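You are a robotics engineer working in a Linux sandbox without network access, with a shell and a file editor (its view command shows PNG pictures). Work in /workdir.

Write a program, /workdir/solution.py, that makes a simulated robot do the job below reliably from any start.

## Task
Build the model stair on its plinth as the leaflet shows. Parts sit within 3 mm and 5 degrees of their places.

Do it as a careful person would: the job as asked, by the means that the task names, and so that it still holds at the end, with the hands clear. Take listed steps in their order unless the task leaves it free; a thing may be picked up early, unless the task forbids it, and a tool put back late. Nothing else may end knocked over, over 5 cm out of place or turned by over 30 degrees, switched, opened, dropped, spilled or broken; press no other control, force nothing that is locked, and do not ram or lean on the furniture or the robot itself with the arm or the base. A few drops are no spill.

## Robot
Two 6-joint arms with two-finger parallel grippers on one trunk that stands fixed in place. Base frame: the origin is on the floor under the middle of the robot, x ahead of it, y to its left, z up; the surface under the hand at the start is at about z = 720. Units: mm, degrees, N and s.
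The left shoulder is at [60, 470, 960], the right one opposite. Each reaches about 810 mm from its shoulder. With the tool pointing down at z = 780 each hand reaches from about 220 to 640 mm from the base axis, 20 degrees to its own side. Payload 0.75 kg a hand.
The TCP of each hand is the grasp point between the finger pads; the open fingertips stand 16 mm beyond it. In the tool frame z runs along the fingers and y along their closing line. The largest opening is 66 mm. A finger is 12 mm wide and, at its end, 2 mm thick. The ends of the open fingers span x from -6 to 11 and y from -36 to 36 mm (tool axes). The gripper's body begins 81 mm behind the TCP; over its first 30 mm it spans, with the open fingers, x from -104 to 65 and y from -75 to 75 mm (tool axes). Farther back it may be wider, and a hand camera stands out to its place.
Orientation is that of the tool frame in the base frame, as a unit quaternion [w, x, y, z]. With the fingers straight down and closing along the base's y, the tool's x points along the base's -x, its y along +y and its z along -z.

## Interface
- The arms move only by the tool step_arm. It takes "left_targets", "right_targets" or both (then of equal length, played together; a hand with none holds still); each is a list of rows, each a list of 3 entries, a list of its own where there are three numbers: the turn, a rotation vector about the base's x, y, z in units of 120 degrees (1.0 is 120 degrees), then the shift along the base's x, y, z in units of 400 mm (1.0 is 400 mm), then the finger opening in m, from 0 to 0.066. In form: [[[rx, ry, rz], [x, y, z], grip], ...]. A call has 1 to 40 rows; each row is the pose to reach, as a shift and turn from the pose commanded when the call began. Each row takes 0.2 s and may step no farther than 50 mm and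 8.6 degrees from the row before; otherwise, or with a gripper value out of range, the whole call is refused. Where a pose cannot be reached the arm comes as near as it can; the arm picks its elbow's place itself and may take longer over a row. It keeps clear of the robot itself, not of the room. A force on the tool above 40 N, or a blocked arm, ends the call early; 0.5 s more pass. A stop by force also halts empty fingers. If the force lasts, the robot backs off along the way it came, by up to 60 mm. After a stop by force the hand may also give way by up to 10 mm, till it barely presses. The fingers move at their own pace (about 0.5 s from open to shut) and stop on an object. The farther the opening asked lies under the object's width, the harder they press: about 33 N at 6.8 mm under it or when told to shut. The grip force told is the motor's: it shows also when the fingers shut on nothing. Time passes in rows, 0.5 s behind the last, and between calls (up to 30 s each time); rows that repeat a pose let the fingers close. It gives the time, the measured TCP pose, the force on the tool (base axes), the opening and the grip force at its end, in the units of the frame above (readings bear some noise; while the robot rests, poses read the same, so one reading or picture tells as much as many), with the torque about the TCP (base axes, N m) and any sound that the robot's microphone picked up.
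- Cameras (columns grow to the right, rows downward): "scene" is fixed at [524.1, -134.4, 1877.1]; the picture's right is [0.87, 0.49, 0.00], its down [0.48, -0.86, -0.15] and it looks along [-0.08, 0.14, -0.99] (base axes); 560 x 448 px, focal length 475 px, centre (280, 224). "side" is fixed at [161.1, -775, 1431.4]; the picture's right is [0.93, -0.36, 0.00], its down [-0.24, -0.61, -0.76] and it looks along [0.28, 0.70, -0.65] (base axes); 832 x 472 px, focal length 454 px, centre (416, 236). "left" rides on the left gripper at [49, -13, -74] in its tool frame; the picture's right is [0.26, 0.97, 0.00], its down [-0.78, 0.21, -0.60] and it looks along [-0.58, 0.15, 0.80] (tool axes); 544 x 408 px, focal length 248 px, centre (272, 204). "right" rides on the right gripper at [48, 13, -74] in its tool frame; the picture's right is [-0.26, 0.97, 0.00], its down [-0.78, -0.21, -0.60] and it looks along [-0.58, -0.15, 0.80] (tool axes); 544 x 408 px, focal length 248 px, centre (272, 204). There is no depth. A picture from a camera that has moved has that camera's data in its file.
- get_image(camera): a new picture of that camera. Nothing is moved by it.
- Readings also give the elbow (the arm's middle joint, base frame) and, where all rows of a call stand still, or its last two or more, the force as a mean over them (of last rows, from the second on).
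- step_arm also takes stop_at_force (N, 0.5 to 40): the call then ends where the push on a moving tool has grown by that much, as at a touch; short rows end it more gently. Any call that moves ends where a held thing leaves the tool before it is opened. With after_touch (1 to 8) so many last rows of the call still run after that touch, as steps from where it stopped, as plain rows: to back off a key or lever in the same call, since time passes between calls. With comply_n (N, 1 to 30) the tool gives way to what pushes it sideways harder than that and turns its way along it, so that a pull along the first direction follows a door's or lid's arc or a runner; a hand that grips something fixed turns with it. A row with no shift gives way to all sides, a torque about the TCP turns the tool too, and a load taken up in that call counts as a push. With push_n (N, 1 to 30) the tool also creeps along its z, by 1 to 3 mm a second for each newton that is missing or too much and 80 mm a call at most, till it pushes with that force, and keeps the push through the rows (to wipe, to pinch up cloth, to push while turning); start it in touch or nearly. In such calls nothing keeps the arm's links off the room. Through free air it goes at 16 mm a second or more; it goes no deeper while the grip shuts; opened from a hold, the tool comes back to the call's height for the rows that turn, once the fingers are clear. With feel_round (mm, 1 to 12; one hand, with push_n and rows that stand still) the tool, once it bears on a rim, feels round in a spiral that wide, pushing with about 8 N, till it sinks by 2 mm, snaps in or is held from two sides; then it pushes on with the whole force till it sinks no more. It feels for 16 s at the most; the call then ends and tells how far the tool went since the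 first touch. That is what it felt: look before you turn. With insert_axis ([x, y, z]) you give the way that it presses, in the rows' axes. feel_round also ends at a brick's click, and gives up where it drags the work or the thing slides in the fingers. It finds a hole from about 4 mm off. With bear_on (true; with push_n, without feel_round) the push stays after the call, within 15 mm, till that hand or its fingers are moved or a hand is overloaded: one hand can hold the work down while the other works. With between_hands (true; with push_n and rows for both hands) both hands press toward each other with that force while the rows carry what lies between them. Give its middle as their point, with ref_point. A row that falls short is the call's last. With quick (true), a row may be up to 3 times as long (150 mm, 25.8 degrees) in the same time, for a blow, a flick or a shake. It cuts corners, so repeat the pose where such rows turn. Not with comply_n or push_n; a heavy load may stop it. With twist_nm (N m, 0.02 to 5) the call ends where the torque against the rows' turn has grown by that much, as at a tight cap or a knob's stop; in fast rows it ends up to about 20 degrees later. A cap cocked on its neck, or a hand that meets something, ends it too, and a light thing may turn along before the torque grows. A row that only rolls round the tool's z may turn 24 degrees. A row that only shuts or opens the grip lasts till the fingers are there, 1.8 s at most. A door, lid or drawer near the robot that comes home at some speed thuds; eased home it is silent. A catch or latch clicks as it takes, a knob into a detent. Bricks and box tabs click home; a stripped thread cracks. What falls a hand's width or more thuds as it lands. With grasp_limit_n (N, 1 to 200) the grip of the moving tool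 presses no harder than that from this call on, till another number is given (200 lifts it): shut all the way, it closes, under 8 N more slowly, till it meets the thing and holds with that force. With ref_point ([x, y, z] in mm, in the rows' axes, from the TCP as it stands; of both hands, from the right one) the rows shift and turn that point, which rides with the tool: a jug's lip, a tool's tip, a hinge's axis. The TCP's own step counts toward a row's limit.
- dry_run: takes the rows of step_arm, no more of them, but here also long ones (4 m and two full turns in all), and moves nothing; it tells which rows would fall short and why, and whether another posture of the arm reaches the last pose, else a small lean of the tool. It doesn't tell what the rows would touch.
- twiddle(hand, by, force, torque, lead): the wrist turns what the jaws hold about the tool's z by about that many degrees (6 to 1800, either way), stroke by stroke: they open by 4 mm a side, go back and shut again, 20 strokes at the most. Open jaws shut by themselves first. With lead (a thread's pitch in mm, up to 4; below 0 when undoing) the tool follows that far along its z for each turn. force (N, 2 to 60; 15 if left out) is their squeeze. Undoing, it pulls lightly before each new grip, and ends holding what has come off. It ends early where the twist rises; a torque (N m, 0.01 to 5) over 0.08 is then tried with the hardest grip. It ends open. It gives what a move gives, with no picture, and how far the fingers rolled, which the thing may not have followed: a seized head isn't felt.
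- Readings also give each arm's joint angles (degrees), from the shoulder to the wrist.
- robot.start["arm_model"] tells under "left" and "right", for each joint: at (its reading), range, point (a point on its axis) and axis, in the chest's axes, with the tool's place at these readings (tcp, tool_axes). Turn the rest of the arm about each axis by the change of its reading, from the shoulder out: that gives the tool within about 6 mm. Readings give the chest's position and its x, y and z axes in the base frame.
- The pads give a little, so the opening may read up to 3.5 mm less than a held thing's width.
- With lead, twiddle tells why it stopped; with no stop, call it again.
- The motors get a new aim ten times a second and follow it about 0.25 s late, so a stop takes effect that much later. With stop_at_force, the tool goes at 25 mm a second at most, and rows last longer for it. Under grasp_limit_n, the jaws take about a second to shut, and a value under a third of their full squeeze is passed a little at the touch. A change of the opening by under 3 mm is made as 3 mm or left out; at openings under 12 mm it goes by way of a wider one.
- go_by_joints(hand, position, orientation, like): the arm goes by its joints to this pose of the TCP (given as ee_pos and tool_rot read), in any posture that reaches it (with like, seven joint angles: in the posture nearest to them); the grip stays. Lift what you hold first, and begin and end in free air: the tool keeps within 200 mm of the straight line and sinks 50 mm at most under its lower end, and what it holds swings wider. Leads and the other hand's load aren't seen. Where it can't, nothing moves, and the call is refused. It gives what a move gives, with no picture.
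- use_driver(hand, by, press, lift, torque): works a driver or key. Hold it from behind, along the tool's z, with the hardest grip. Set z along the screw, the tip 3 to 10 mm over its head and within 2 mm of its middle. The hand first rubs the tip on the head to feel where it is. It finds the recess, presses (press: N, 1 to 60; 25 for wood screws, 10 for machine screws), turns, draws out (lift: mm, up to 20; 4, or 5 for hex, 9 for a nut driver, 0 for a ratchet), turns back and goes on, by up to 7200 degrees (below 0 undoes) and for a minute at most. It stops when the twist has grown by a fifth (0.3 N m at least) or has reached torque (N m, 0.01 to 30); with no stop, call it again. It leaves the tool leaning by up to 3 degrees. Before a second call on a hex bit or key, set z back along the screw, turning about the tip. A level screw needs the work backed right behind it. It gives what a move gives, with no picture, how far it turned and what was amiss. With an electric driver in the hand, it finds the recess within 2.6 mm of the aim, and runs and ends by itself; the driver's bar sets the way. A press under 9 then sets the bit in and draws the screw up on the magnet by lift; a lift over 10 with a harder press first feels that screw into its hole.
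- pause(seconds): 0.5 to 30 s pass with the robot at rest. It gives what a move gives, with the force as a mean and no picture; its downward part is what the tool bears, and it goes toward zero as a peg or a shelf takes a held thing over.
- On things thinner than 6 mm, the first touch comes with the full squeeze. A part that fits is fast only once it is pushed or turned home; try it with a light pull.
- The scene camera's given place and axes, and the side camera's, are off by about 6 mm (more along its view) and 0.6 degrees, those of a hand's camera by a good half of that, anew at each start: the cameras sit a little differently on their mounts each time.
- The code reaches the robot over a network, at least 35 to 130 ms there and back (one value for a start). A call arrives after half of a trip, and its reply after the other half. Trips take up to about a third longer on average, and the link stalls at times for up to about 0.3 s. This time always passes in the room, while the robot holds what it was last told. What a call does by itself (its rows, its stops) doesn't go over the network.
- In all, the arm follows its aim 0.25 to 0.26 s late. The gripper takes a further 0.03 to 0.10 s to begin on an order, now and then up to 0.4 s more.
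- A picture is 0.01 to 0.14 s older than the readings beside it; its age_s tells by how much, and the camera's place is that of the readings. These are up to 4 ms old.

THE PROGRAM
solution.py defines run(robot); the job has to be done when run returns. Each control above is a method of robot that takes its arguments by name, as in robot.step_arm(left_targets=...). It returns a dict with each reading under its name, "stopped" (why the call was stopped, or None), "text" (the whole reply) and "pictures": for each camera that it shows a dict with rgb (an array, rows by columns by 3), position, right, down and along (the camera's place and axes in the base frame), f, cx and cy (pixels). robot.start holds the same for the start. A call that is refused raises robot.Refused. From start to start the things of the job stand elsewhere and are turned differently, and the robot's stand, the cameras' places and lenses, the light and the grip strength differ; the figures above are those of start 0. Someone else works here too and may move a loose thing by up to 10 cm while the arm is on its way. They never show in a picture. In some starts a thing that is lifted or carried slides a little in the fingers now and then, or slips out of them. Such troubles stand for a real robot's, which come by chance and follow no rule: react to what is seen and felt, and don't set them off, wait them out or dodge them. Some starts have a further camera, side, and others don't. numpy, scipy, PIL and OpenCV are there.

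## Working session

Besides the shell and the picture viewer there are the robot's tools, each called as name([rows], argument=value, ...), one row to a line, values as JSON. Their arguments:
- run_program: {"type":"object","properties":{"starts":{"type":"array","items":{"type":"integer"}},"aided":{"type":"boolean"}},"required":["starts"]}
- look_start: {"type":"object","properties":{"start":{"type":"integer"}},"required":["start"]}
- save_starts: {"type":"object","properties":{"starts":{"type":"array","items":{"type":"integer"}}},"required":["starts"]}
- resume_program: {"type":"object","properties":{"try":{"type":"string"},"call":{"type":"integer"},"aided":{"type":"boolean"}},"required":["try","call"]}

Start 0 reads:
clock: 0.0
left_ee_pos: [324.7, 137.9, 994.5]
left_tool_rot: [-0.005, 0.001, 1.0, 0.007]
left_ft_force: [-0.2, 0.7, -0.1]
left_torque: [0.05, 0.04, -0.01]
left_width: 66.0
left_finger_force: 0.1
left_joint angles: [51.4, 14.2, 0.0, 83.9, 0.0, 82.9, 51.2]
left_elbow: [142.0, 367.2, 1236.0]
right_ee_pos: [328.7, -127.7, 1016.4]
right_tool_rot: [-0.004, -0.002, 1.0, -0.006]
right_ft_force: [-0.1, 0.4, 0.0]
right_torque: [0.0, 0.02, -0.02]
right_width: 66.0
right_finger_force: 0.0
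right_joint angles: [51.9, 15.8, 0.0, 77.4, 0.0, 87.8, 51.7]
right_elbow: [146.1, -360.9, 1232.9]
chest position: [-0.0, -0.0, 960.2]
chest axes: [[1.0, 0.0, 0.0], [0.0, 1.0, 0.0], [0.0, 0.0, 1.0]]
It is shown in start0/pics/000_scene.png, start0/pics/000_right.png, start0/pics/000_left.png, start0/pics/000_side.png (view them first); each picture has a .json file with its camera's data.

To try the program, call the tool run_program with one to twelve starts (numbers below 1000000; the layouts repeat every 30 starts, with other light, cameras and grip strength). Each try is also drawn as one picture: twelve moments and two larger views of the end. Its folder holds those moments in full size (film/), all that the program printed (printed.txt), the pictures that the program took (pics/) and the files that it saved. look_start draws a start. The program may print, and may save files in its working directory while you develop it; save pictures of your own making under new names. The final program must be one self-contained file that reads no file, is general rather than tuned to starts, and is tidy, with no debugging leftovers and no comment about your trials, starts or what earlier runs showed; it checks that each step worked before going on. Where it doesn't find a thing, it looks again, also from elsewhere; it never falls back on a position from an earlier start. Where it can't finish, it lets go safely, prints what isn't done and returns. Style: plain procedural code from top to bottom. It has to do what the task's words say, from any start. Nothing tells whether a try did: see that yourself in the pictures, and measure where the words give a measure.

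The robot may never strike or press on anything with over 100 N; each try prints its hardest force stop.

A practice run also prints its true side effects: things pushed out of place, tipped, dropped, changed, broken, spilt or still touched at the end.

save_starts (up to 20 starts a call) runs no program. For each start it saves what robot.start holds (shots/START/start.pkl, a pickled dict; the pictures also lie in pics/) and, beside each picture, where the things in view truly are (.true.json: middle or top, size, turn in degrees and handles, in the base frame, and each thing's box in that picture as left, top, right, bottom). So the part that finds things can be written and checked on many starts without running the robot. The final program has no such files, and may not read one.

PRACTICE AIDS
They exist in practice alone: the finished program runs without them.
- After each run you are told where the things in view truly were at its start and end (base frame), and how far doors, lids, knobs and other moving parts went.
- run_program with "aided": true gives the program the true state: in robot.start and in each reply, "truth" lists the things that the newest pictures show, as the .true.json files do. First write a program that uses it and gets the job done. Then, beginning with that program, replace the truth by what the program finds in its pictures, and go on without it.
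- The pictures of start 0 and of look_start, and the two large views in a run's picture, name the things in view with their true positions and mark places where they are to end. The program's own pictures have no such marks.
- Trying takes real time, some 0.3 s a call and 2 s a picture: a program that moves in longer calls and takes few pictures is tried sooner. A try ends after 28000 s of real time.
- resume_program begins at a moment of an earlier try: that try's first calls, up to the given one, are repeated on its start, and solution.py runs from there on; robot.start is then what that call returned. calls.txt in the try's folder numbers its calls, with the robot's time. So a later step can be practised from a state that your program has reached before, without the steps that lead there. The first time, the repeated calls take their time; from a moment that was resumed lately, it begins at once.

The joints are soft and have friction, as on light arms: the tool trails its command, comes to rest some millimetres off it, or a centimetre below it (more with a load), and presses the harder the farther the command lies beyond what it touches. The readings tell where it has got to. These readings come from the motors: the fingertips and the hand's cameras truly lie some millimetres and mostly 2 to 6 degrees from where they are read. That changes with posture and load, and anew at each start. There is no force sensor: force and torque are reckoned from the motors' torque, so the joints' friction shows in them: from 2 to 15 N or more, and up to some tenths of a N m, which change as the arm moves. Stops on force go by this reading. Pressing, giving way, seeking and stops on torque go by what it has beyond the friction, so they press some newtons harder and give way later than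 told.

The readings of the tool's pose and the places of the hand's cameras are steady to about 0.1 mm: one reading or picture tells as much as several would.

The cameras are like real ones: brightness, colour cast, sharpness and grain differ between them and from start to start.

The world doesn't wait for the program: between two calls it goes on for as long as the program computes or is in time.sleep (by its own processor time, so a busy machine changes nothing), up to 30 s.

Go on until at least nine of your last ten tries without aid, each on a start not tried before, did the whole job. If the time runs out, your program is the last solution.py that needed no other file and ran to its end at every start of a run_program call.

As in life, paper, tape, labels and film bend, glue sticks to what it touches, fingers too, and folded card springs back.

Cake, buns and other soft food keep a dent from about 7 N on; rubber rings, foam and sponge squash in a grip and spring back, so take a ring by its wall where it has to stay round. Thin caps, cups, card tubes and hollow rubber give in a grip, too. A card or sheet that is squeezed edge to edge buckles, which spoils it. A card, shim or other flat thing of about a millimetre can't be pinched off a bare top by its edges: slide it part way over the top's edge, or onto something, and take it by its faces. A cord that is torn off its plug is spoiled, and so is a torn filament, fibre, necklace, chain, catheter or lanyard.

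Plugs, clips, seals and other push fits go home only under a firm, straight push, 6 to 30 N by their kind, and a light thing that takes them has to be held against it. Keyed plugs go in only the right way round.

```bash
cd /workdir; ls -laR . | head -50; for f in start0/pics/*.json; do echo $f; cat $f; echo; done; nproc; free -g; python3 -V
```

```text
.:
total 16
drwxr-xr-x  4 agent agent 4096 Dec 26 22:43 .
drwxr-xr-x 22 root  root  4096 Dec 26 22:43 ..
drwxr-xr-x  2 agent agent 4096 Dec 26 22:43 pics
drwxr-xr-x  3 agent agent 4096 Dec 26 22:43 start0

./pics:
total 8
drwxr-xr-x 2 agent agent 4096 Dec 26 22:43 .
drwxr-xr-x 4 agent agent 4096 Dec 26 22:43 ..

./start0:
total 12
drwxr-xr-x 3 agent agent 4096 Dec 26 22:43 .
drwxr-xr-x 4 agent agent 4096 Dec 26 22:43 ..
drwxr-xr-x 2 agent agent 4096 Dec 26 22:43 pics

./start0/pics:
total 1492
drwxr-xr-x 2 agent agent   4096 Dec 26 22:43 .
drwxr-xr-x 3 agent agent   4096 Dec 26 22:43 ..
-rw-r--r-- 1 agent agent    195 Jan  1  1970 000_left.json
-rw-r--r-- 1 agent agent 298125 Jan  1  1970 000_left.png
-rw-r--r-- 1 agent agent    197 Jan  1  1970 000_right.json
-rw-r--r-- 1 agent agent 311996 Jan  1  1970 000_right.png
-rw-r--r-- 1 agent agent    193 Jan  1  1970 000_scene.json
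-rw-r--r-- 1 agent agent 362118 Jan  1  1970 000_scene.png
-rw-r--r-- 1 agent agent    196 Jan  1  1970 000_side.json
-rw-r--r-- 1 agent agent 524035 Jan  1  1970 000_side.png
start0/pics/000_left.json
{"position": [277.3, 124.3, 1068.1], "right": [-0.2518, 0.9676, 0.0166], "down": [0.7823, 0.1935, 0.5921], "along": [0.5697, 0.162, -0.8057], "f": 248.2, "cx": 272.0, "cy": 204.0, "age_s": 0.035}
start0/pics/000_right.json
{"position": [281.1, -113.7, 1090.4], "right": [0.2542, 0.9671, -0.0134], "down": [0.781, -0.197, 0.5927], "along": [0.5705, -0.1612, -0.8053], "f": 248.2, "cx": 272.0, "cy": 204.0, "age_s": 0.036}
start0/pics/000_scene.json
{"position": [524.1, -134.4, 1877.1], "right": [0.8717, 0.49, 0.0], "down": [0.4841, -0.8612, -0.1549], "along": [-0.0759, 0.135, -0.9879], "f": 474.8, "cx": 280.0, "cy": 224.0, "age_s": 0.046}
start0/pics/000_side.json
{"position": [161.1, -775.0, 1431.4], "right": [0.9311, -0.3648, 0.0], "down": [-0.2385, -0.6086, -0.7568], "along": [0.2761, 0.7046, -0.6537], "f": 454.5, "cx": 416.0, "cy": 236.0, "age_s": 0.04}
2
               total        used        free      shared  buff/cache   available
Mem:               3           0           3           0           0           3
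Swap:              0           0           0
Python 3.13.15
```

View /workdir/start0/pics/000_scene.png

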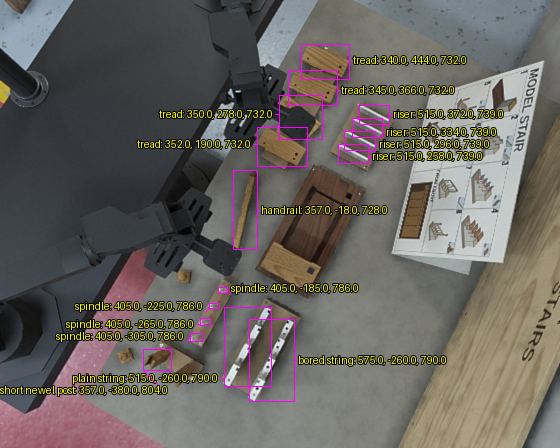

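View /workdir/start0/pics/000_right.png

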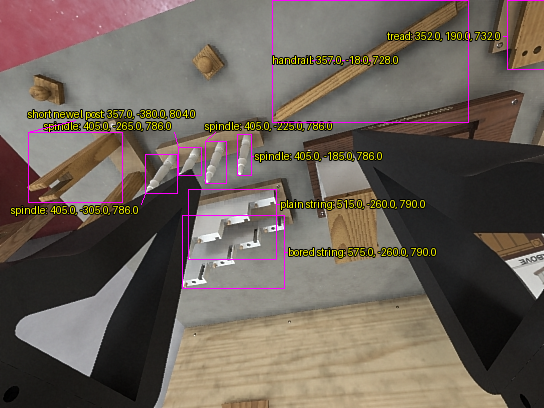

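View /workdir/start0/pics/000_left.png

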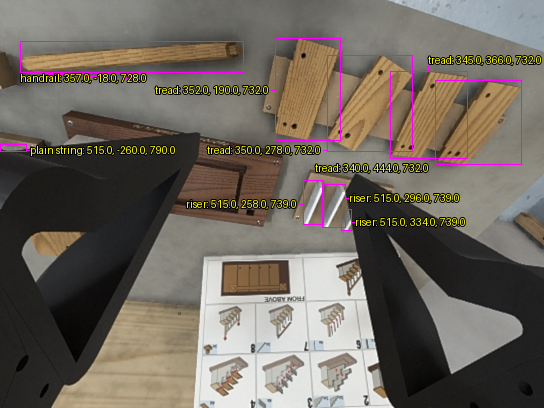

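View /workdir/start0/pics/000_side.png

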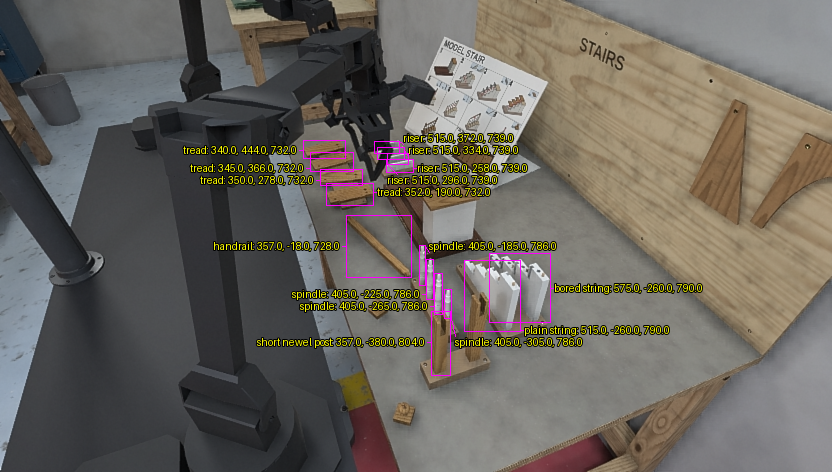

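save_starts(starts=[0,1,2,3,4,5,6,7,8,9,10,11,12,13,14,15,16,17,18,19])

```text
shots/0: start.pkl, pics/000_scene.true.json, pics/000_right.true.json, pics/000_left.true.json, pics/000_side.true.json
shots/1: start.pkl, pics/000_scene.true.json, pics/000_right.true.json, pics/000_left.true.json, pics/000_side.true.json
shots/2: start.pkl, pics/000_scene.true.json, pics/000_right.true.json, pics/000_left.true.json, pics/000_side.true.json
shots/3: start.pkl, pics/000_scene.true.json, pics/000_right.true.json, pics/000_left.true.json, pics/000_side.true.json
shots/4: start.pkl, pics/000_scene.true.json, pics/000_right.true.json, pics/000_left.true.json, pics/000_side.true.json
shots/5: start.pkl, pics/000_scene.true.json, pics/000_right.true.json, pics/000_left.true.json, pics/000_side.true.json
shots/6: start.pkl, pics/000_scene.true.json, pics/000_right.true.json, pics/000_left.true.json, pics/000_side.true.json
shots/7: start.pkl, pics/000_scene.true.json, pics/000_right.true.json, pics/000_left.true.json, pics/000_side.true.json
shots/8: start.pkl, pics/000_scene.true.json, pics/000_right.true.json, pics/000_left.true.json, pics/000_side.true.json
shots/9: start.pkl, pics/000_scene.true.json, pics/000_right.true.json, pics/000_left.true.json, pics/000_side.true.json
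shots/10: start.pkl, pics/000_scene.true.json, pics/000_right.true.json, pics/000_left.true.json, pics/000_side.true.json
shots/11: start.pkl, pics/000_scene.true.json, pics/000_right.true.json, pics/000_left.true.json, pics/000_side.true.json
shots/12: start.pkl, pics/000_scene.true.json, pics/000_right.true.json, pics/000_left.true.json, pics/000_side.true.json
shots/13: start.pkl, pics/000_scene.true.json, pics/000_right.true.json, pics/000_left.true.json, pics/000_side.true.json
shots/14: start.pkl, pics/000_scene.true.json, pics/000_right.true.json, pics/000_left.true.json, pics/000_side.true.json
shots/15: start.pkl, pics/000_scene.true.json, pics/000_right.true.json, pics/000_left.true.json, pics/000_side.true.json
shots/16: start.pkl, pics/000_scene.true.json, pics/000_right.true.json, pics/000_left.true.json, pics/000_side.true.json
shots/17: start.pkl, pics/000_scene.true.json, pics/000_right.true.json, pics/000_left.true.json, pics/000_side.true.json
shots/18: start.pkl, pics/000_scene.true.json, pics/000_right.true.json, pics/000_left.true.json, pics/000_side.true.json
shots/19: start.pkl, pics/000_scene.true.json, pics/000_right.true.json, pics/000_left.true.json, pics/000_side.true.json
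```

look_start(start=1)

```text
clock: 0.0
left_ee_pos: [309.1, 171.3, 1078.2]
left_tool_rot: [-0.004, 0.001, 1.0, 0.005]
left_ft_force: [-0.2, -0.6, 0.3]
left_torque: [0.03, 0.03, 0.0]
left_width: 65.9
left_finger_force: 0.0
left_joint angles: [50.2, 6.5, 0.0, 78.4, 0.0, 95.9, 50.0]
left_elbow: [119.1, 399.0, 1250.9]
right_ee_pos: [323.9, -139.0, 994.8]
right_tool_rot: [-0.004, -0.002, 1.0, -0.006]
right_ft_force: [0.0, 0.1, 0.2]
right_torque: [-0.02, -0.02, -0.02]
right_width: 65.9
right_finger_force: 0.1
right_joint angles: [51.4, 13.8, 0.0, 84.3, 0.0, 82.8, 51.2]
right_elbow: [141.2, -368.9, 1237.0]
chest position: [0.1, -0.3, 959.8]
chest axes: [[1.0, 0.0004, 0.0], [-0.0004, 1.0, 0.0], [0.0, 0.0, 1.0]]
pictures: runs/002_start1/pics/000_scene.png, runs/002_start1/pics/000_right.png, runs/002_start1/pics/000_left.png, runs/002_start1/pics/000_side.png
```

```bash
cd /workdir; ls shots/0 shots/0/pics; cat shots/0/pics/000_scene.true.json; echo; cat shots/0/pics/000_side.true.json; python3 -c "
import pickle
d=pickle.load(open('shots/0/start.pkl','rb'))
for k,v in d.items():
    if k!='pictures': print(k,v)
print(d['pictures'].keys())
print({k:(v if k!='rgb' else v.shape) for k,v in d['pictures']['scene'].items()})
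"; pip list 2>/dev/null
```

```text
shots/0:
pics
start.pkl

shots/0/pics:
000_left.json
000_left.png
000_left.true.json
000_right.json
000_right.png
000_right.true.json
000_scene.json
000_scene.png
000_scene.true.json
000_side.json
000_side.png
000_side.true.json
{"time_s": 0.0, "things": [{"name": "plain string", "centre": [515.0, -260.0, 790.0], "size": [176.0, 14.0, 129.0], "yaw": -90.0, "tilt": 0, "foot_top_z": [726.0, 855.0], "box": [224, 307, 271, 386]}, {"name": "bored string", "centre": [575.0, -260.0, 790.0], "size": [176.0, 14.0, 129.0], "yaw": -90.0, "tilt": 0, "foot_top_z": [726.0, 855.0], "box": [249, 319, 294, 401]}, {"name": "riser", "centre": [515.0, 372.0, 739.0], "size": [6.0, 79.0, 30.0], "yaw": -90.0, "tilt": 0, "foot_top_z": [724.0, 754.0], "box": [359, 105, 389, 124]}, {"name": "tread", "centre": [340.0, 444.0, 732.0], "size": [53.0, 114.0, 8.0], "yaw": -86.0, "tilt": 0, "foot_top_z": [728.0, 736.0], "box": [301, 44, 349, 79]}, {"name": "spindle", "centre": [405.0, -185.0, 786.0], "size": [12.0, 12.0, 124.0], "yaw": -90.0, "tilt": 0, "foot_top_z": [724.0, 848.0], "box": [218, 287, 227, 293]}, {"name": "riser", "centre": [515.0, 334.0, 739.0], "size": [6.0, 79.0, 30.0], "yaw": -90.0, "tilt": 0, "foot_top_z": [724.0, 754.0], "box": [352, 118, 382, 137]}, {"name": "tread", "centre": [345.0, 366.0, 732.0], "size": [53.0, 114.0, 8.0], "yaw": -84.0, "tilt": 0, "foot_top_z": [728.0, 736.0], "box": [288, 70, 337, 105]}, {"name": "spindle", "centre": [405.0, -225.0, 786.0], "size": [12.0, 12.0, 124.0], "yaw": -90.0, "tilt": 0, "foot_top_z": [724.0, 848.0], "box": [209, 303, 219, 308]}, {"name": "riser", "centre": [515.0, 296.0, 739.0], "size": [6.0, 79.0, 30.0], "yaw": -90.0, "tilt": 0, "foot_top_z": [724.0, 754.0], "box": [344, 131, 375, 150]}, {"name": "tread",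 "centre": [350.0, 278.0, 732.0], "size": [53.0, 114.0, 8.0], "yaw": -103.0, "tilt": 0, "foot_top_z": [728.0, 736.0], "box": [279, 95, 322, 139]}, {"name": "spindle", "centre": [405.0, -265.0, 786.0], "size": [12.0, 12.0, 124.0], "yaw": -90.0, "tilt": 0, "foot_top_z": [724.0, 848.0], "box": [200, 318, 210, 325]}, {"name": "riser", "centre": [515.0, 258.0, 739.0], "size": [6.0, 79.0, 30.0], "yaw": -90.0, "tilt": 0, "foot_top_z": [724.0, 754.0], "box": [338, 144, 368, 163]}, {"name": "tread", "centre": [352.0, 190.0, 732.0], "size": [53.0, 114.0, 8.0], "yaw": -90.0, "tilt": 0, "foot_top_z": [728.0, 736.0], "box": [257, 127, 307, 166]}, {"name": "spindle", "centre": [405.0, -305.0, 786.0], "size": [12.0, 12.0, 124.0], "yaw": -90.0, "tilt": 0, "foot_top_z": [724.0, 848.0], "box": [190, 333, 202, 341]}, {"name": "handrail", "centre": [357.0, -18.0, 728.0], "size": [260.0, 16.0, 17.0], "yaw": -74.0, "tilt": 0, "foot_top_z": [720.0, 737.0], "box": [233, 170, 257, 249]}, {"name": "short newel post", "centre": [357.0, -380.0, 804.0], "size": [20.0, 20.0, 156.0], "yaw": -90.0, "tilt": 0, "foot_top_z": [726.0, 882.0], "box": [143, 349, 171, 370]}]}
{"time_s": 0.0, "things": [{"name": "plain string", "centre": [515.0, -260.0, 790.0], "size": [176.0, 14.0, 129.0], "yaw": -90.0, "tilt": 0, "foot_top_z": [726.0, 855.0], "box": [464, 260, 520, 331]}, {"name": "bored string", "centre": [575.0, -260.0, 790.0], "size": [176.0, 14.0, 129.0], "yaw": -90.0, "tilt": 0, "foot_top_z": [726.0, 855.0], "box": [489, 253, 550, 322]}, {"name": "riser", "centre": [515.0, 372.0, 739.0], "size": [6.0, 79.0, 30.0], "yaw": -90.0, "tilt": 0, "foot_top_z": [724.0, 754.0], "box": [374, 141, 399, 153]}, {"name": "tread", "centre": [340.0, 444.0, 732.0], "size": [53.0, 114.0, 8.0], "yaw": -86.0, "tilt": 0, "foot_top_z":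 [728.0, 736.0], "box": [303, 140, 345, 158]}, {"name": "spindle", "centre": [405.0, -185.0, 786.0], "size": [12.0, 12.0, 124.0], "yaw": -90.0, "tilt": 0, "foot_top_z": [724.0, 848.0], "box": [419, 245, 425, 285]}, {"name": "riser", "centre": [515.0, 334.0, 739.0], "size": [6.0, 79.0, 30.0], "yaw": -90.0, "tilt": 0, "foot_top_z": [724.0, 754.0], "box": [377, 147, 404, 159]}, {"name": "tread", "centre": [345.0, 366.0, 732.0], "size": [53.0, 114.0, 8.0], "yaw": -84.0, "tilt": 0, "foot_top_z": [728.0, 736.0], "box": [310, 152, 353, 171]}, {"name": "spindle", "centre": [405.0, -225.0, 786.0], "size": [12.0, 12.0, 124.0], "yaw": -90.0, "tilt": 0, "foot_top_z": [724.0, 848.0], "box": [426, 259, 433, 299]}, {"name": "riser", "centre": [515.0, 296.0, 739.0], "size": [6.0, 79.0, 30.0], "yaw": -90.0, "tilt": 0, "foot_top_z": [724.0, 754.0], "box": [387, 153, 408, 164]}, {"name": "tread", "centre": [350.0, 278.0, 732.0], "size": [53.0, 114.0, 8.0], "yaw": -103.0, "tilt": 0, "foot_top_z": [728.0, 736.0], "box": [320, 169, 362, 185]}, {"name": "spindle", "centre": [405.0, -265.0, 786.0], "size": [12.0, 12.0, 124.0], "yaw": -90.0, "tilt": 0, "foot_top_z": [724.0, 848.0], "box": [434, 273, 442, 314]}, {"name": "riser", "centre": [515.0, 258.0, 739.0], "size": [6.0, 79.0, 30.0], "yaw": -90.0, "tilt": 0, "foot_top_z": [724.0, 754.0], "box": [386, 159, 413, 172]}, {"name": "tread", "centre": [352.0, 190.0, 732.0], "size": [53.0, 114.0, 8.0], "yaw": -90.0, "tilt": 0, "foot_top_z": [728.0, 736.0], "box": [326, 183, 373, 205]}, {"name": "spindle", "centre": [405.0, -305.0, 786.0], "size": [12.0, 12.0, 124.0], "yaw": -90.0, "tilt": 0, "foot_top_z": [724.0, 848.0], "box": [444, 289, 451, 318]}, {"name": "handrail", "centre": [357.0, -18.0, 728.0], "size": [260.0, 16.0, 17.0], "yaw": -74.0, "tilt":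 0, "foot_top_z": [720.0, 737.0], "box": [346, 215, 411, 277]}, {"name": "short newel post", "centre": [357.0, -380.0, 804.0], "size": [20.0, 20.0, 156.0], "yaw": -90.0, "tilt": 0, "foot_top_z": [726.0, 882.0], "box": [431, 311, 450, 375]}]}stopped None
text clock: 0.0
left_ee_pos: [324.7, 137.9, 994.5]
left_tool_rot: [-0.005, 0.001, 1.0, 0.007]
left_ft_force: [-0.2, 0.7, -0.1]
left_torque: [0.05, 0.04, -0.01]
left_width: 66.0
left_finger_force: 0.1
left_joint angles: [51.4, 14.2, 0.0, 83.9, 0.0, 82.9, 51.2]
left_elbow: [142.0, 367.2, 1236.0]
right_ee_pos: [328.7, -127.7, 1016.4]
right_tool_rot: [-0.004, -0.002, 1.0, -0.006]
right_ft_force: [-0.1, 0.4, 0.0]
right_torque: [0.0, 0.02, -0.02]
right_width: 66.0
right_finger_force: 0.0
right_joint angles: [51.9, 15.8, 0.0, 77.4, 0.0, 87.8, 51.7]
right_elbow: [146.1, -360.9, 1232.9]
chest position: [-0.0, -0.0, 960.2]
chest axes: [[1.0, 0.0, 0.0], [0.0, 1.0, 0.0], [0.0, 0.0, 1.0]]
clock 0.0
left_ee_pos [324.7, 137.9, 994.5]
left_tool_rot [-0.005, 0.001, 1.0, 0.007]
left_ft_force [-0.2, 0.7, -0.1]
left_torque [0.05, 0.04, -0.01]
left_width 66.0
left_finger_force 0.1
left_joint angles [51.4, 14.2, 0.0, 83.9, 0.0, 82.9, 51.2]
left_elbow [142.0, 367.2, 1236.0]
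right_ee_pos [328.7, -127.7, 1016.4]
right_tool_rot [-0.004, -0.002, 1.0, -0.006]
right_ft_force [-0.1, 0.4, 0.0]
right_torque [0.0, 0.02, -0.02]
right_width 66.0
right_finger_force 0.0
right_joint angles [51.9, 15.8, 0.0, 77.4, 0.0, 87.8, 51.7]
right_elbow [146.1, -360.9, 1232.9]
chest position [-0.0, -0.0, 960.2]
chest axes [[1.0, 0.0, 0.0], [0.0, 1.0, 0.0], [0.0, 0.0, 1.0]]
arm_model {'left': {'at': [51.44, 14.16, 0.0, 83.91, 0.0, 82.93, 51.24], 'range': [[-175.0, 175.0], [-104.0, 70.0], [0.0, 0.0], [2.0, 178.0], [-175.0, 175.0], [-105.0, 126.0], [-175.0, 175.0]], 'point': [[60.0, 470.0, -48.0], [60.0, 470.0, 0.0], [60.0, 470.0, 0.0], [141.7, 367.5, 276.3], [265.2, 212.6, 248.2], [326.9, 135.2, 234.2], [325.8, 136.6, 129.5]], 'axis': [[0.0, 0.0, -1.0], [0.7819, 0.6233, 0.0], [0.0, 0.0, 0.0], [0.7819, 0.6233, 0.0], [-0.6172, 0.7742, 0.1404], [0.7819, 0.6233, 0.0], [0.0109, -0.0137, 0.9998]], 'slides': [False, False, False, False, False, False, False], 'tcp': [324.8, 137.9, 34.5], 'tool_axes': [[-0.9999, 0.0026, 0.0101], [0.0027, 0.9999, 0.0136], [-0.0101, 0.0137, -0.9999]]}, 'right': {'at': [51.89, 15.76, 0.0, 77.38, -0.02, 87.77, 51.66], 'range': [[-175.0, 175.0], [-104.0, 70.0], [0.0, 0.0], [2.0, 178.0], [-175.0, 175.0], [-105.0, 126.0], [-175.0, 175.0]], 'point': [[60.0, -470.0, -48.1], [60.0, -470.0, 0.0], [60.0, -470.0, 0.0], [145.7, -360.8, 272.6], [268.9, -203.7, 261.6], [330.6, -125.1, 256.1], [329.6, -126.5, 151.4]], 'axis': [[0.0, 0.0, 1.0], [-0.7868, 0.6172, 0.0], [0.0, 0.0, 0.0], [-0.7868, 0.6172, 0.0], [0.6163, 0.7856, -0.0548], [-0.7868, 0.6172, -0.0003], [-0.0096, -0.0127, -0.9999]], 'slides': [False, False, False, False, False, False, False], 'tcp': [328.7, -127.7, 56.4], 'tool_axes': [[-1.0, -0.0031, 0.0088], [-0.0032, 0.9999, -0.0127], [-0.0088, -0.0127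, -0.9999]]}}
dict_keys(['scene', 'right', 'left', 'side'])
{'position': array([ 524.1, -134.4, 1877.1]), 'right': array([0.8717, 0.49  , 0.    ]), 'down': array([ 0.4841, -0.8612, -0.1549]), 'along': array([-0.0759,  0.135 , -0.9879]), 'f': 474.8, 'cx': 280.0, 'cy': 224.0, 'age_s': 0.046, 'rgb': (448, 560, 3)}
```

save_starts(starts=[20,21,22,23,24,25,26,27,28,29])

```text
shots/20: start.pkl, pics/000_scene.true.json, pics/000_right.true.json, pics/000_left.true.json, pics/000_side.true.json
shots/21: start.pkl, pics/000_scene.true.json, pics/000_right.true.json, pics/000_left.true.json, pics/000_side.true.json
shots/22: start.pkl, pics/000_scene.true.json, pics/000_right.true.json, pics/000_left.true.json, pics/000_side.true.json
shots/23: start.pkl, pics/000_scene.true.json, pics/000_right.true.json, pics/000_left.true.json, pics/000_side.true.json
shots/24: start.pkl, pics/000_scene.true.json, pics/000_right.true.json, pics/000_left.true.json, pics/000_side.true.json
shots/25: start.pkl, pics/000_scene.true.json, pics/000_right.true.json, pics/000_left.true.json, pics/000_side.true.json
shots/26: start.pkl, pics/000_scene.true.json, pics/000_right.true.json, pics/000_left.true.json, pics/000_side.true.json
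shots/27: start.pkl, pics/000_scene.true.json, pics/000_right.true.json, pics/000_left.true.json, pics/000_side.true.json
shots/28: start.pkl, pics/000_scene.true.json, pics/000_right.true.json, pics/000_left.true.json, pics/000_side.true.json
shots/29: start.pkl, pics/000_scene.true.json, pics/000_right.true.json, pics/000_left.true.json, pics/000_side.true.json
```

```bash
cd /workdir; mkdir -p tmp; cat > tmp/mont.py <<'E'
import pickle,numpy as np,cv2,json,glob
from PIL import Image
ims=[]
for s in range(30):
    d=pickle.load(open(f'shots/{s}/start.pkl','rb'))
    p=d['pictures']
    print(s,list(p.keys()),[ (p[k]['rgb'].shape[:2],p[k]['f']) for k in p], np.round(p['scene']['position']), d['left_ee_pos'],d['right_ee_pos'], d['chest position'])
    im=p['scene']['rgb'].copy()
    cv2.putText(im,str(s),(10,30),0,1,(255,255,0),2)
    ims.append(im)
for k in range(5):
    a=ims[k*6:k*6+6]
    Image.fromarray(np.vstack([np.hstack(a[:3]),np.hstack(a[3:])])).save(f'tmp/m{k}.png')
names=set()
for f in glob.glob('shots/*/pics/*.true.json'):
    for t in json.load(open(f))['things']:
        names.add((t['name'],tuple(t['size']),tuple(sorted(t.keys()))))
for n in sorted(names):print(n)
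E
python3 tmp/mont.py; python3 -m pip list 2>/dev/null; python3 -c "import cv2,scipy,numpy;print(cv2.__version__,scipy.__version__,numpy.__version__)"; which gcc g++ cc
```

```text
0 ['scene', 'right', 'left', 'side'] [((448, 560), 474.8), ((408, 544), 248.2), ((408, 544), 248.2), ((472, 832), 454.5)] [ 524. -134. 1877.] [324.7, 137.9, 994.5] [328.7, -127.7, 1016.4] [-0.0, -0.0, 960.2]
1 ['scene', 'right', 'left', 'side'] [((448, 560), 439.1), ((408, 544), 248.2), ((408, 544), 248.2), ((472, 832), 515.9)] [ 208. -209. 1809.] [309.1, 171.3, 1078.2] [323.9, -139.0, 994.8] [0.1, -0.3, 959.8]
2 ['scene', 'right', 'left', 'side'] [((448, 560), 517.6), ((408, 544), 248.2), ((408, 544), 248.2), ((472, 832), 602.8)] [  66.  209. 1829.] [281.5, 64.0, 1062.8] [347.0, -308.4, 1076.7] [0.0, 0.0, 960.0]
3 ['scene', 'right', 'left', 'side'] [((448, 560), 427.4), ((408, 544), 248.2), ((408, 544), 248.2), ((472, 832), 648.4)] [ 607. -213. 1908.] [343.1, 80.7, 994.1] [322.5, -143.6, 1024.6] [0.1, -0.1, 960.0]
4 ['scene', 'right', 'left', 'side'] [((448, 560), 496.0), ((408, 544), 248.2), ((408, 544), 248.2), ((472, 832), 485.0)] [ 172.  276. 1852.] [281.9, 58.8, 1055.7] [305.4, -177.2, 1109.2] [-0.1, -0.1, 960.1]
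5 ['scene', 'right', 'left', 'side'] [((448, 560), 448.1), ((408, 544), 248.2), ((408, 544), 248.2), ((472, 832), 557.2)] [ 128.   47. 1844.] [351.1, 21.6, 992.5] [389.2, -363.8, 1105.1] [-0.2, -0.0, 959.9]
6 ['scene', 'right', 'left', 'side'] [((448, 560), 615.4), ((408, 544), 248.2), ((408, 544), 248.2), ((472, 832), 530.1)] [  43. -266. 2127.] [343.1, 238.5, 1077.0] [271.7, -96.8, 1078.1] [-0.0, 0.1, 960.0]
7 ['scene', 'right', 'left', 'side'] [((448, 560), 502.3), ((408, 544), 248.2), ((408, 544), 248.2), ((472, 832), 557.6)] [ 156.  102. 1864.] [349.6, 42.5, 1023.6] [410.3, -368.4, 1042.7] [-0.2, -0.1, 959.9]
8 ['scene', 'right', 'left', 'side'] [((448, 560), 606.2), ((408, 544), 248.2), ((408, 544), 248.2), ((472, 832), 648.4)] [ 585.  487. 2106.] [332.8, 117.0, 994.3] [320.8, -147.1, 1060.2] [0.0, -0.1, 959.9]
9 ['scene', 'right', 'left', 'side'] [((448, 560), 615.4), ((408, 544), 248.2), ((408, 544), 248.2), ((472, 832), 648.4)] [   8.  238. 2137.] [330.7, 124.1, 994.6] [373.2, -186.3, 995.1] [-0.0, -0.2, 960.2]
10 ['scene', 'right', 'left', 'side'] [((448, 560), 489.0), ((408, 544), 248.2), ((408, 544), 248.2), ((472, 832), 468.7)] [ 104.  161. 1816.] [286.3, 32.9, 1061.2] [400.1, -318.9, 1034.9] [0.1, 0.1, 959.9]
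11 ['scene', 'right', 'left', 'side'] [((448, 560), 475.1), ((408, 544), 248.2), ((408, 544), 248.2), ((472, 832), 541.3)] [  79.  141. 1821.] [341.4, 88.3, 993.5] [304.7, -179.5, 1117.6] [-0.0, 0.1, 960.0]
12 ['scene', 'right', 'left', 'side'] [((448, 560), 480.8), ((408, 544), 248.2), ((408, 544), 248.2), ((472, 832), 444.7)] [ 208.  117. 1848.] [275.2, 88.9, 1072.3] [334.3, -110.2, 994.3] [0.1, 0.1, 960.0]
13 ['scene', 'right', 'left', 'side'] [((448, 560), 501.6), ((408, 544), 248.2), ((408, 544), 248.2), ((472, 832), 648.4)] [ 210.   92. 1838.] [345.1, 70.4, 993.3] [357.3, -314.1, 1079.4] [0.1, -0.0, 960.0]
14 ['scene', 'right', 'left', 'side'] [((448, 560), 459.2), ((408, 544), 248.2), ((408, 544), 248.2), ((472, 832), 569.2)] [ 224.  376. 1827.] [275.7, 87.5, 1062.0] [362.0, -207.5, 1023.9] [-0.0, 0.1, 960.0]
15 ['scene', 'right', 'left', 'side'] [((448, 560), 466.2), ((408, 544), 248.2), ((408, 544), 248.2), ((472, 832), 648.4)] [ 229.  -52. 1885.] [352.7, 1.1, 995.7] [420.8, -382.2, 1035.0] [0.1, 0.2, 960.2]
16 ['scene', 'right', 'left', 'side'] [((448, 560), 552.4), ((408, 544), 248.2), ((408, 544), 248.2), ((472, 832), 604.2)] [  66.   18. 1799.] [351.7, 15.3, 992.5] [350.3, -316.9, 1077.9] [-0.1, 0.1, 960.0]
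17 ['scene', 'right', 'left', 'side'] [((448, 560), 458.9), ((408, 544), 248.2), ((408, 544), 248.2), ((472, 832), 648.4)] [ 506. -123. 1892.] [316.9, 156.8, 1037.4] [331.6, -118.4, 994.4] [0.0, -0.1, 960.2]
18 ['scene', 'right', 'left', 'side'] [((448, 560), 484.1), ((408, 544), 248.2), ((408, 544), 248.2), ((472, 832), 486.9)] [ 388.  217. 1930.] [324.2, 140.4, 1063.1] [269.9, -102.0, 1071.7] [-0.0, 0.1, 960.1]
19 ['scene', 'right', 'left', 'side'] [((448, 560), 450.7), ((408, 544), 248.2), ((408, 544), 248.2), ((472, 832), 512.6)] [ 605. -167. 1829.] [312.2, 166.5, 1100.5] [342.2, -82.8, 993.8] [0.1, -0.2, 960.1]
20 ['scene', 'right', 'left', 'side'] [((448, 560), 496.0), ((408, 544), 248.2), ((408, 544), 248.2), ((472, 832), 462.5)] [  98.  122. 1817.] [332.0, 118.2, 1016.7] [345.0, -235.6, 1071.0] [-0.1, -0.1, 959.9]
21 ['scene', 'right', 'left', 'side'] [((448, 560), 612.0), ((408, 544), 248.2), ((408, 544), 248.2), ((472, 832), 475.8)] [  46.  526. 2134.] [310.6, 168.4, 1065.8] [331.1, -119.8, 994.5] [0.1, -0.0, 960.1]
22 ['scene', 'right', 'left', 'side'] [((448, 560), 418.2), ((408, 544), 248.2), ((408, 544), 248.2), ((472, 832), 648.4)] [ 690.  138. 1889.] [350.6, 33.7, 993.8] [346.5, -232.9, 1081.9] [0.0, 0.1, 959.9]
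23 ['scene', 'right', 'left', 'side'] [((448, 560), 482.4), ((408, 544), 248.2), ((408, 544), 248.2), ((472, 832), 648.4)] [ 153.   35. 1885.] [350.2, 34.3, 992.8] [388.8, -341.2, 1082.4] [-0.1, 0.1, 960.0]
24 ['scene', 'right', 'left', 'side'] [((448, 560), 590.2), ((408, 544), 248.2), ((408, 544), 248.2), ((472, 832), 587.9)] [ 507.  164. 2210.] [316.5, 156.8, 1068.4] [341.0, -87.6, 994.2] [-0.2, -0.0, 959.9]
25 ['scene', 'right', 'left', 'side'] [((448, 560), 413.6), ((408, 544), 248.2), ((408, 544), 248.2), ((472, 832), 613.7)] [ 562.  284. 1798.] [281.1, 64.1, 1046.9] [333.9, -251.6, 1081.6] [-0.1, -0.0, 960.0]
26 ['scene', 'right', 'left', 'side'] [((448, 560), 543.0), ((408, 544), 248.2), ((408, 544), 248.2), ((472, 832), 648.4)] [ 659.  415. 2188.] [271.8, 98.6, 1064.8] [330.0, -123.6, 994.9] [-0.1, -0.0, 959.9]
27 ['scene', 'right', 'left', 'side'] [((448, 560), 493.9), ((408, 544), 248.2), ((408, 544), 248.2), ((472, 832), 462.6)] [ 165.  152. 1827.] [334.4, 111.6, 1040.8] [367.9, -196.6, 1026.9] [0.1, -0.0, 960.0]
28 ['scene', 'right', 'left', 'side'] [((448, 560), 539.1), ((408, 544), 248.2), ((408, 544), 248.2), ((472, 832), 589.7)] [ -29. -134. 1784.] [337.9, 100.2, 1040.4] [349.2, -228.2, 1053.3] [-0.1, 0.1, 960.1]
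29 ['scene', 'right', 'left', 'side'] [((448, 560), 408.2), ((408, 544), 248.2), ((408, 544), 248.2), ((472, 832), 472.1)] [ 601.  266. 1815.] [307.7, 174.2, 1105.9] [269.4, -102.8, 1076.4] [-0.1, 0.0, 960.0]
('bored string', (176.0, 14.0, 129.0), ('box', 'centre', 'foot_top_z', 'name', 'size', 'tilt', 'yaw'))
('bored string', (176.0, 14.0, 129.0), ('centre', 'foot_top_z', 'name', 'size', 'tilt', 'yaw'))
('handrail', (260.0, 16.0, 17.0), ('box', 'centre', 'foot_top_z', 'name', 'size', 'tilt', 'yaw'))
('handrail', (260.0, 16.0, 17.0), ('centre', 'foot_top_z', 'name', 'size', 'tilt', 'yaw'))
('plain string', (176.0, 14.0, 129.0), ('box', 'centre', 'foot_top_z', 'name', 'size', 'tilt', 'yaw'))
('plain string', (176.0, 14.0, 129.0), ('centre', 'foot_top_z', 'name', 'size', 'tilt', 'yaw'))
('riser', (6.0, 79.0, 30.0), ('box', 'centre', 'foot_top_z', 'name', 'size', 'tilt', 'yaw'))
('riser', (6.0, 79.0, 30.0), ('centre', 'foot_top_z', 'name', 'size', 'tilt', 'yaw'))
('short newel post', (20.0, 20.0, 156.0), ('box', 'centre', 'foot_top_z', 'name', 'size', 'tilt', 'yaw'))
('short newel post', (20.0, 20.0, 156.0), ('centre', 'foot_top_z', 'name', 'size', 'tilt', 'yaw'))
('spindle', (12.0, 12.0, 124.0), ('box', 'centre', 'foot_top_z', 'name', 'size', 'tilt', 'yaw'))
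('spindle', (12.0, 12.0, 124.0), ('centre', 'foot_top_z', 'name', 'size', 'tilt', 'yaw'))
('tread', (53.0, 114.0, 8.0), ('box', 'centre', 'foot_top_z', 'name', 'size', 'tilt', 'yaw'))
('tread', (53.0, 114.0, 8.0), ('centre', 'foot_top_z', 'name', 'size', 'tilt', 'yaw'))
4.12.0 1.16.1 2.3.5which: no gcc in (/usr/local/sbin:/usr/local/bin:/usr/sbin:/usr/bin:/sbin:/bin)
which: no g++ in (/usr/local/sbin:/usr/local/bin:/usr/sbin:/usr/bin:/sbin:/bin)
which: no cc in (/usr/local/sbin:/usr/local/bin:/usr/sbin:/usr/bin:/sbin:/bin)
```

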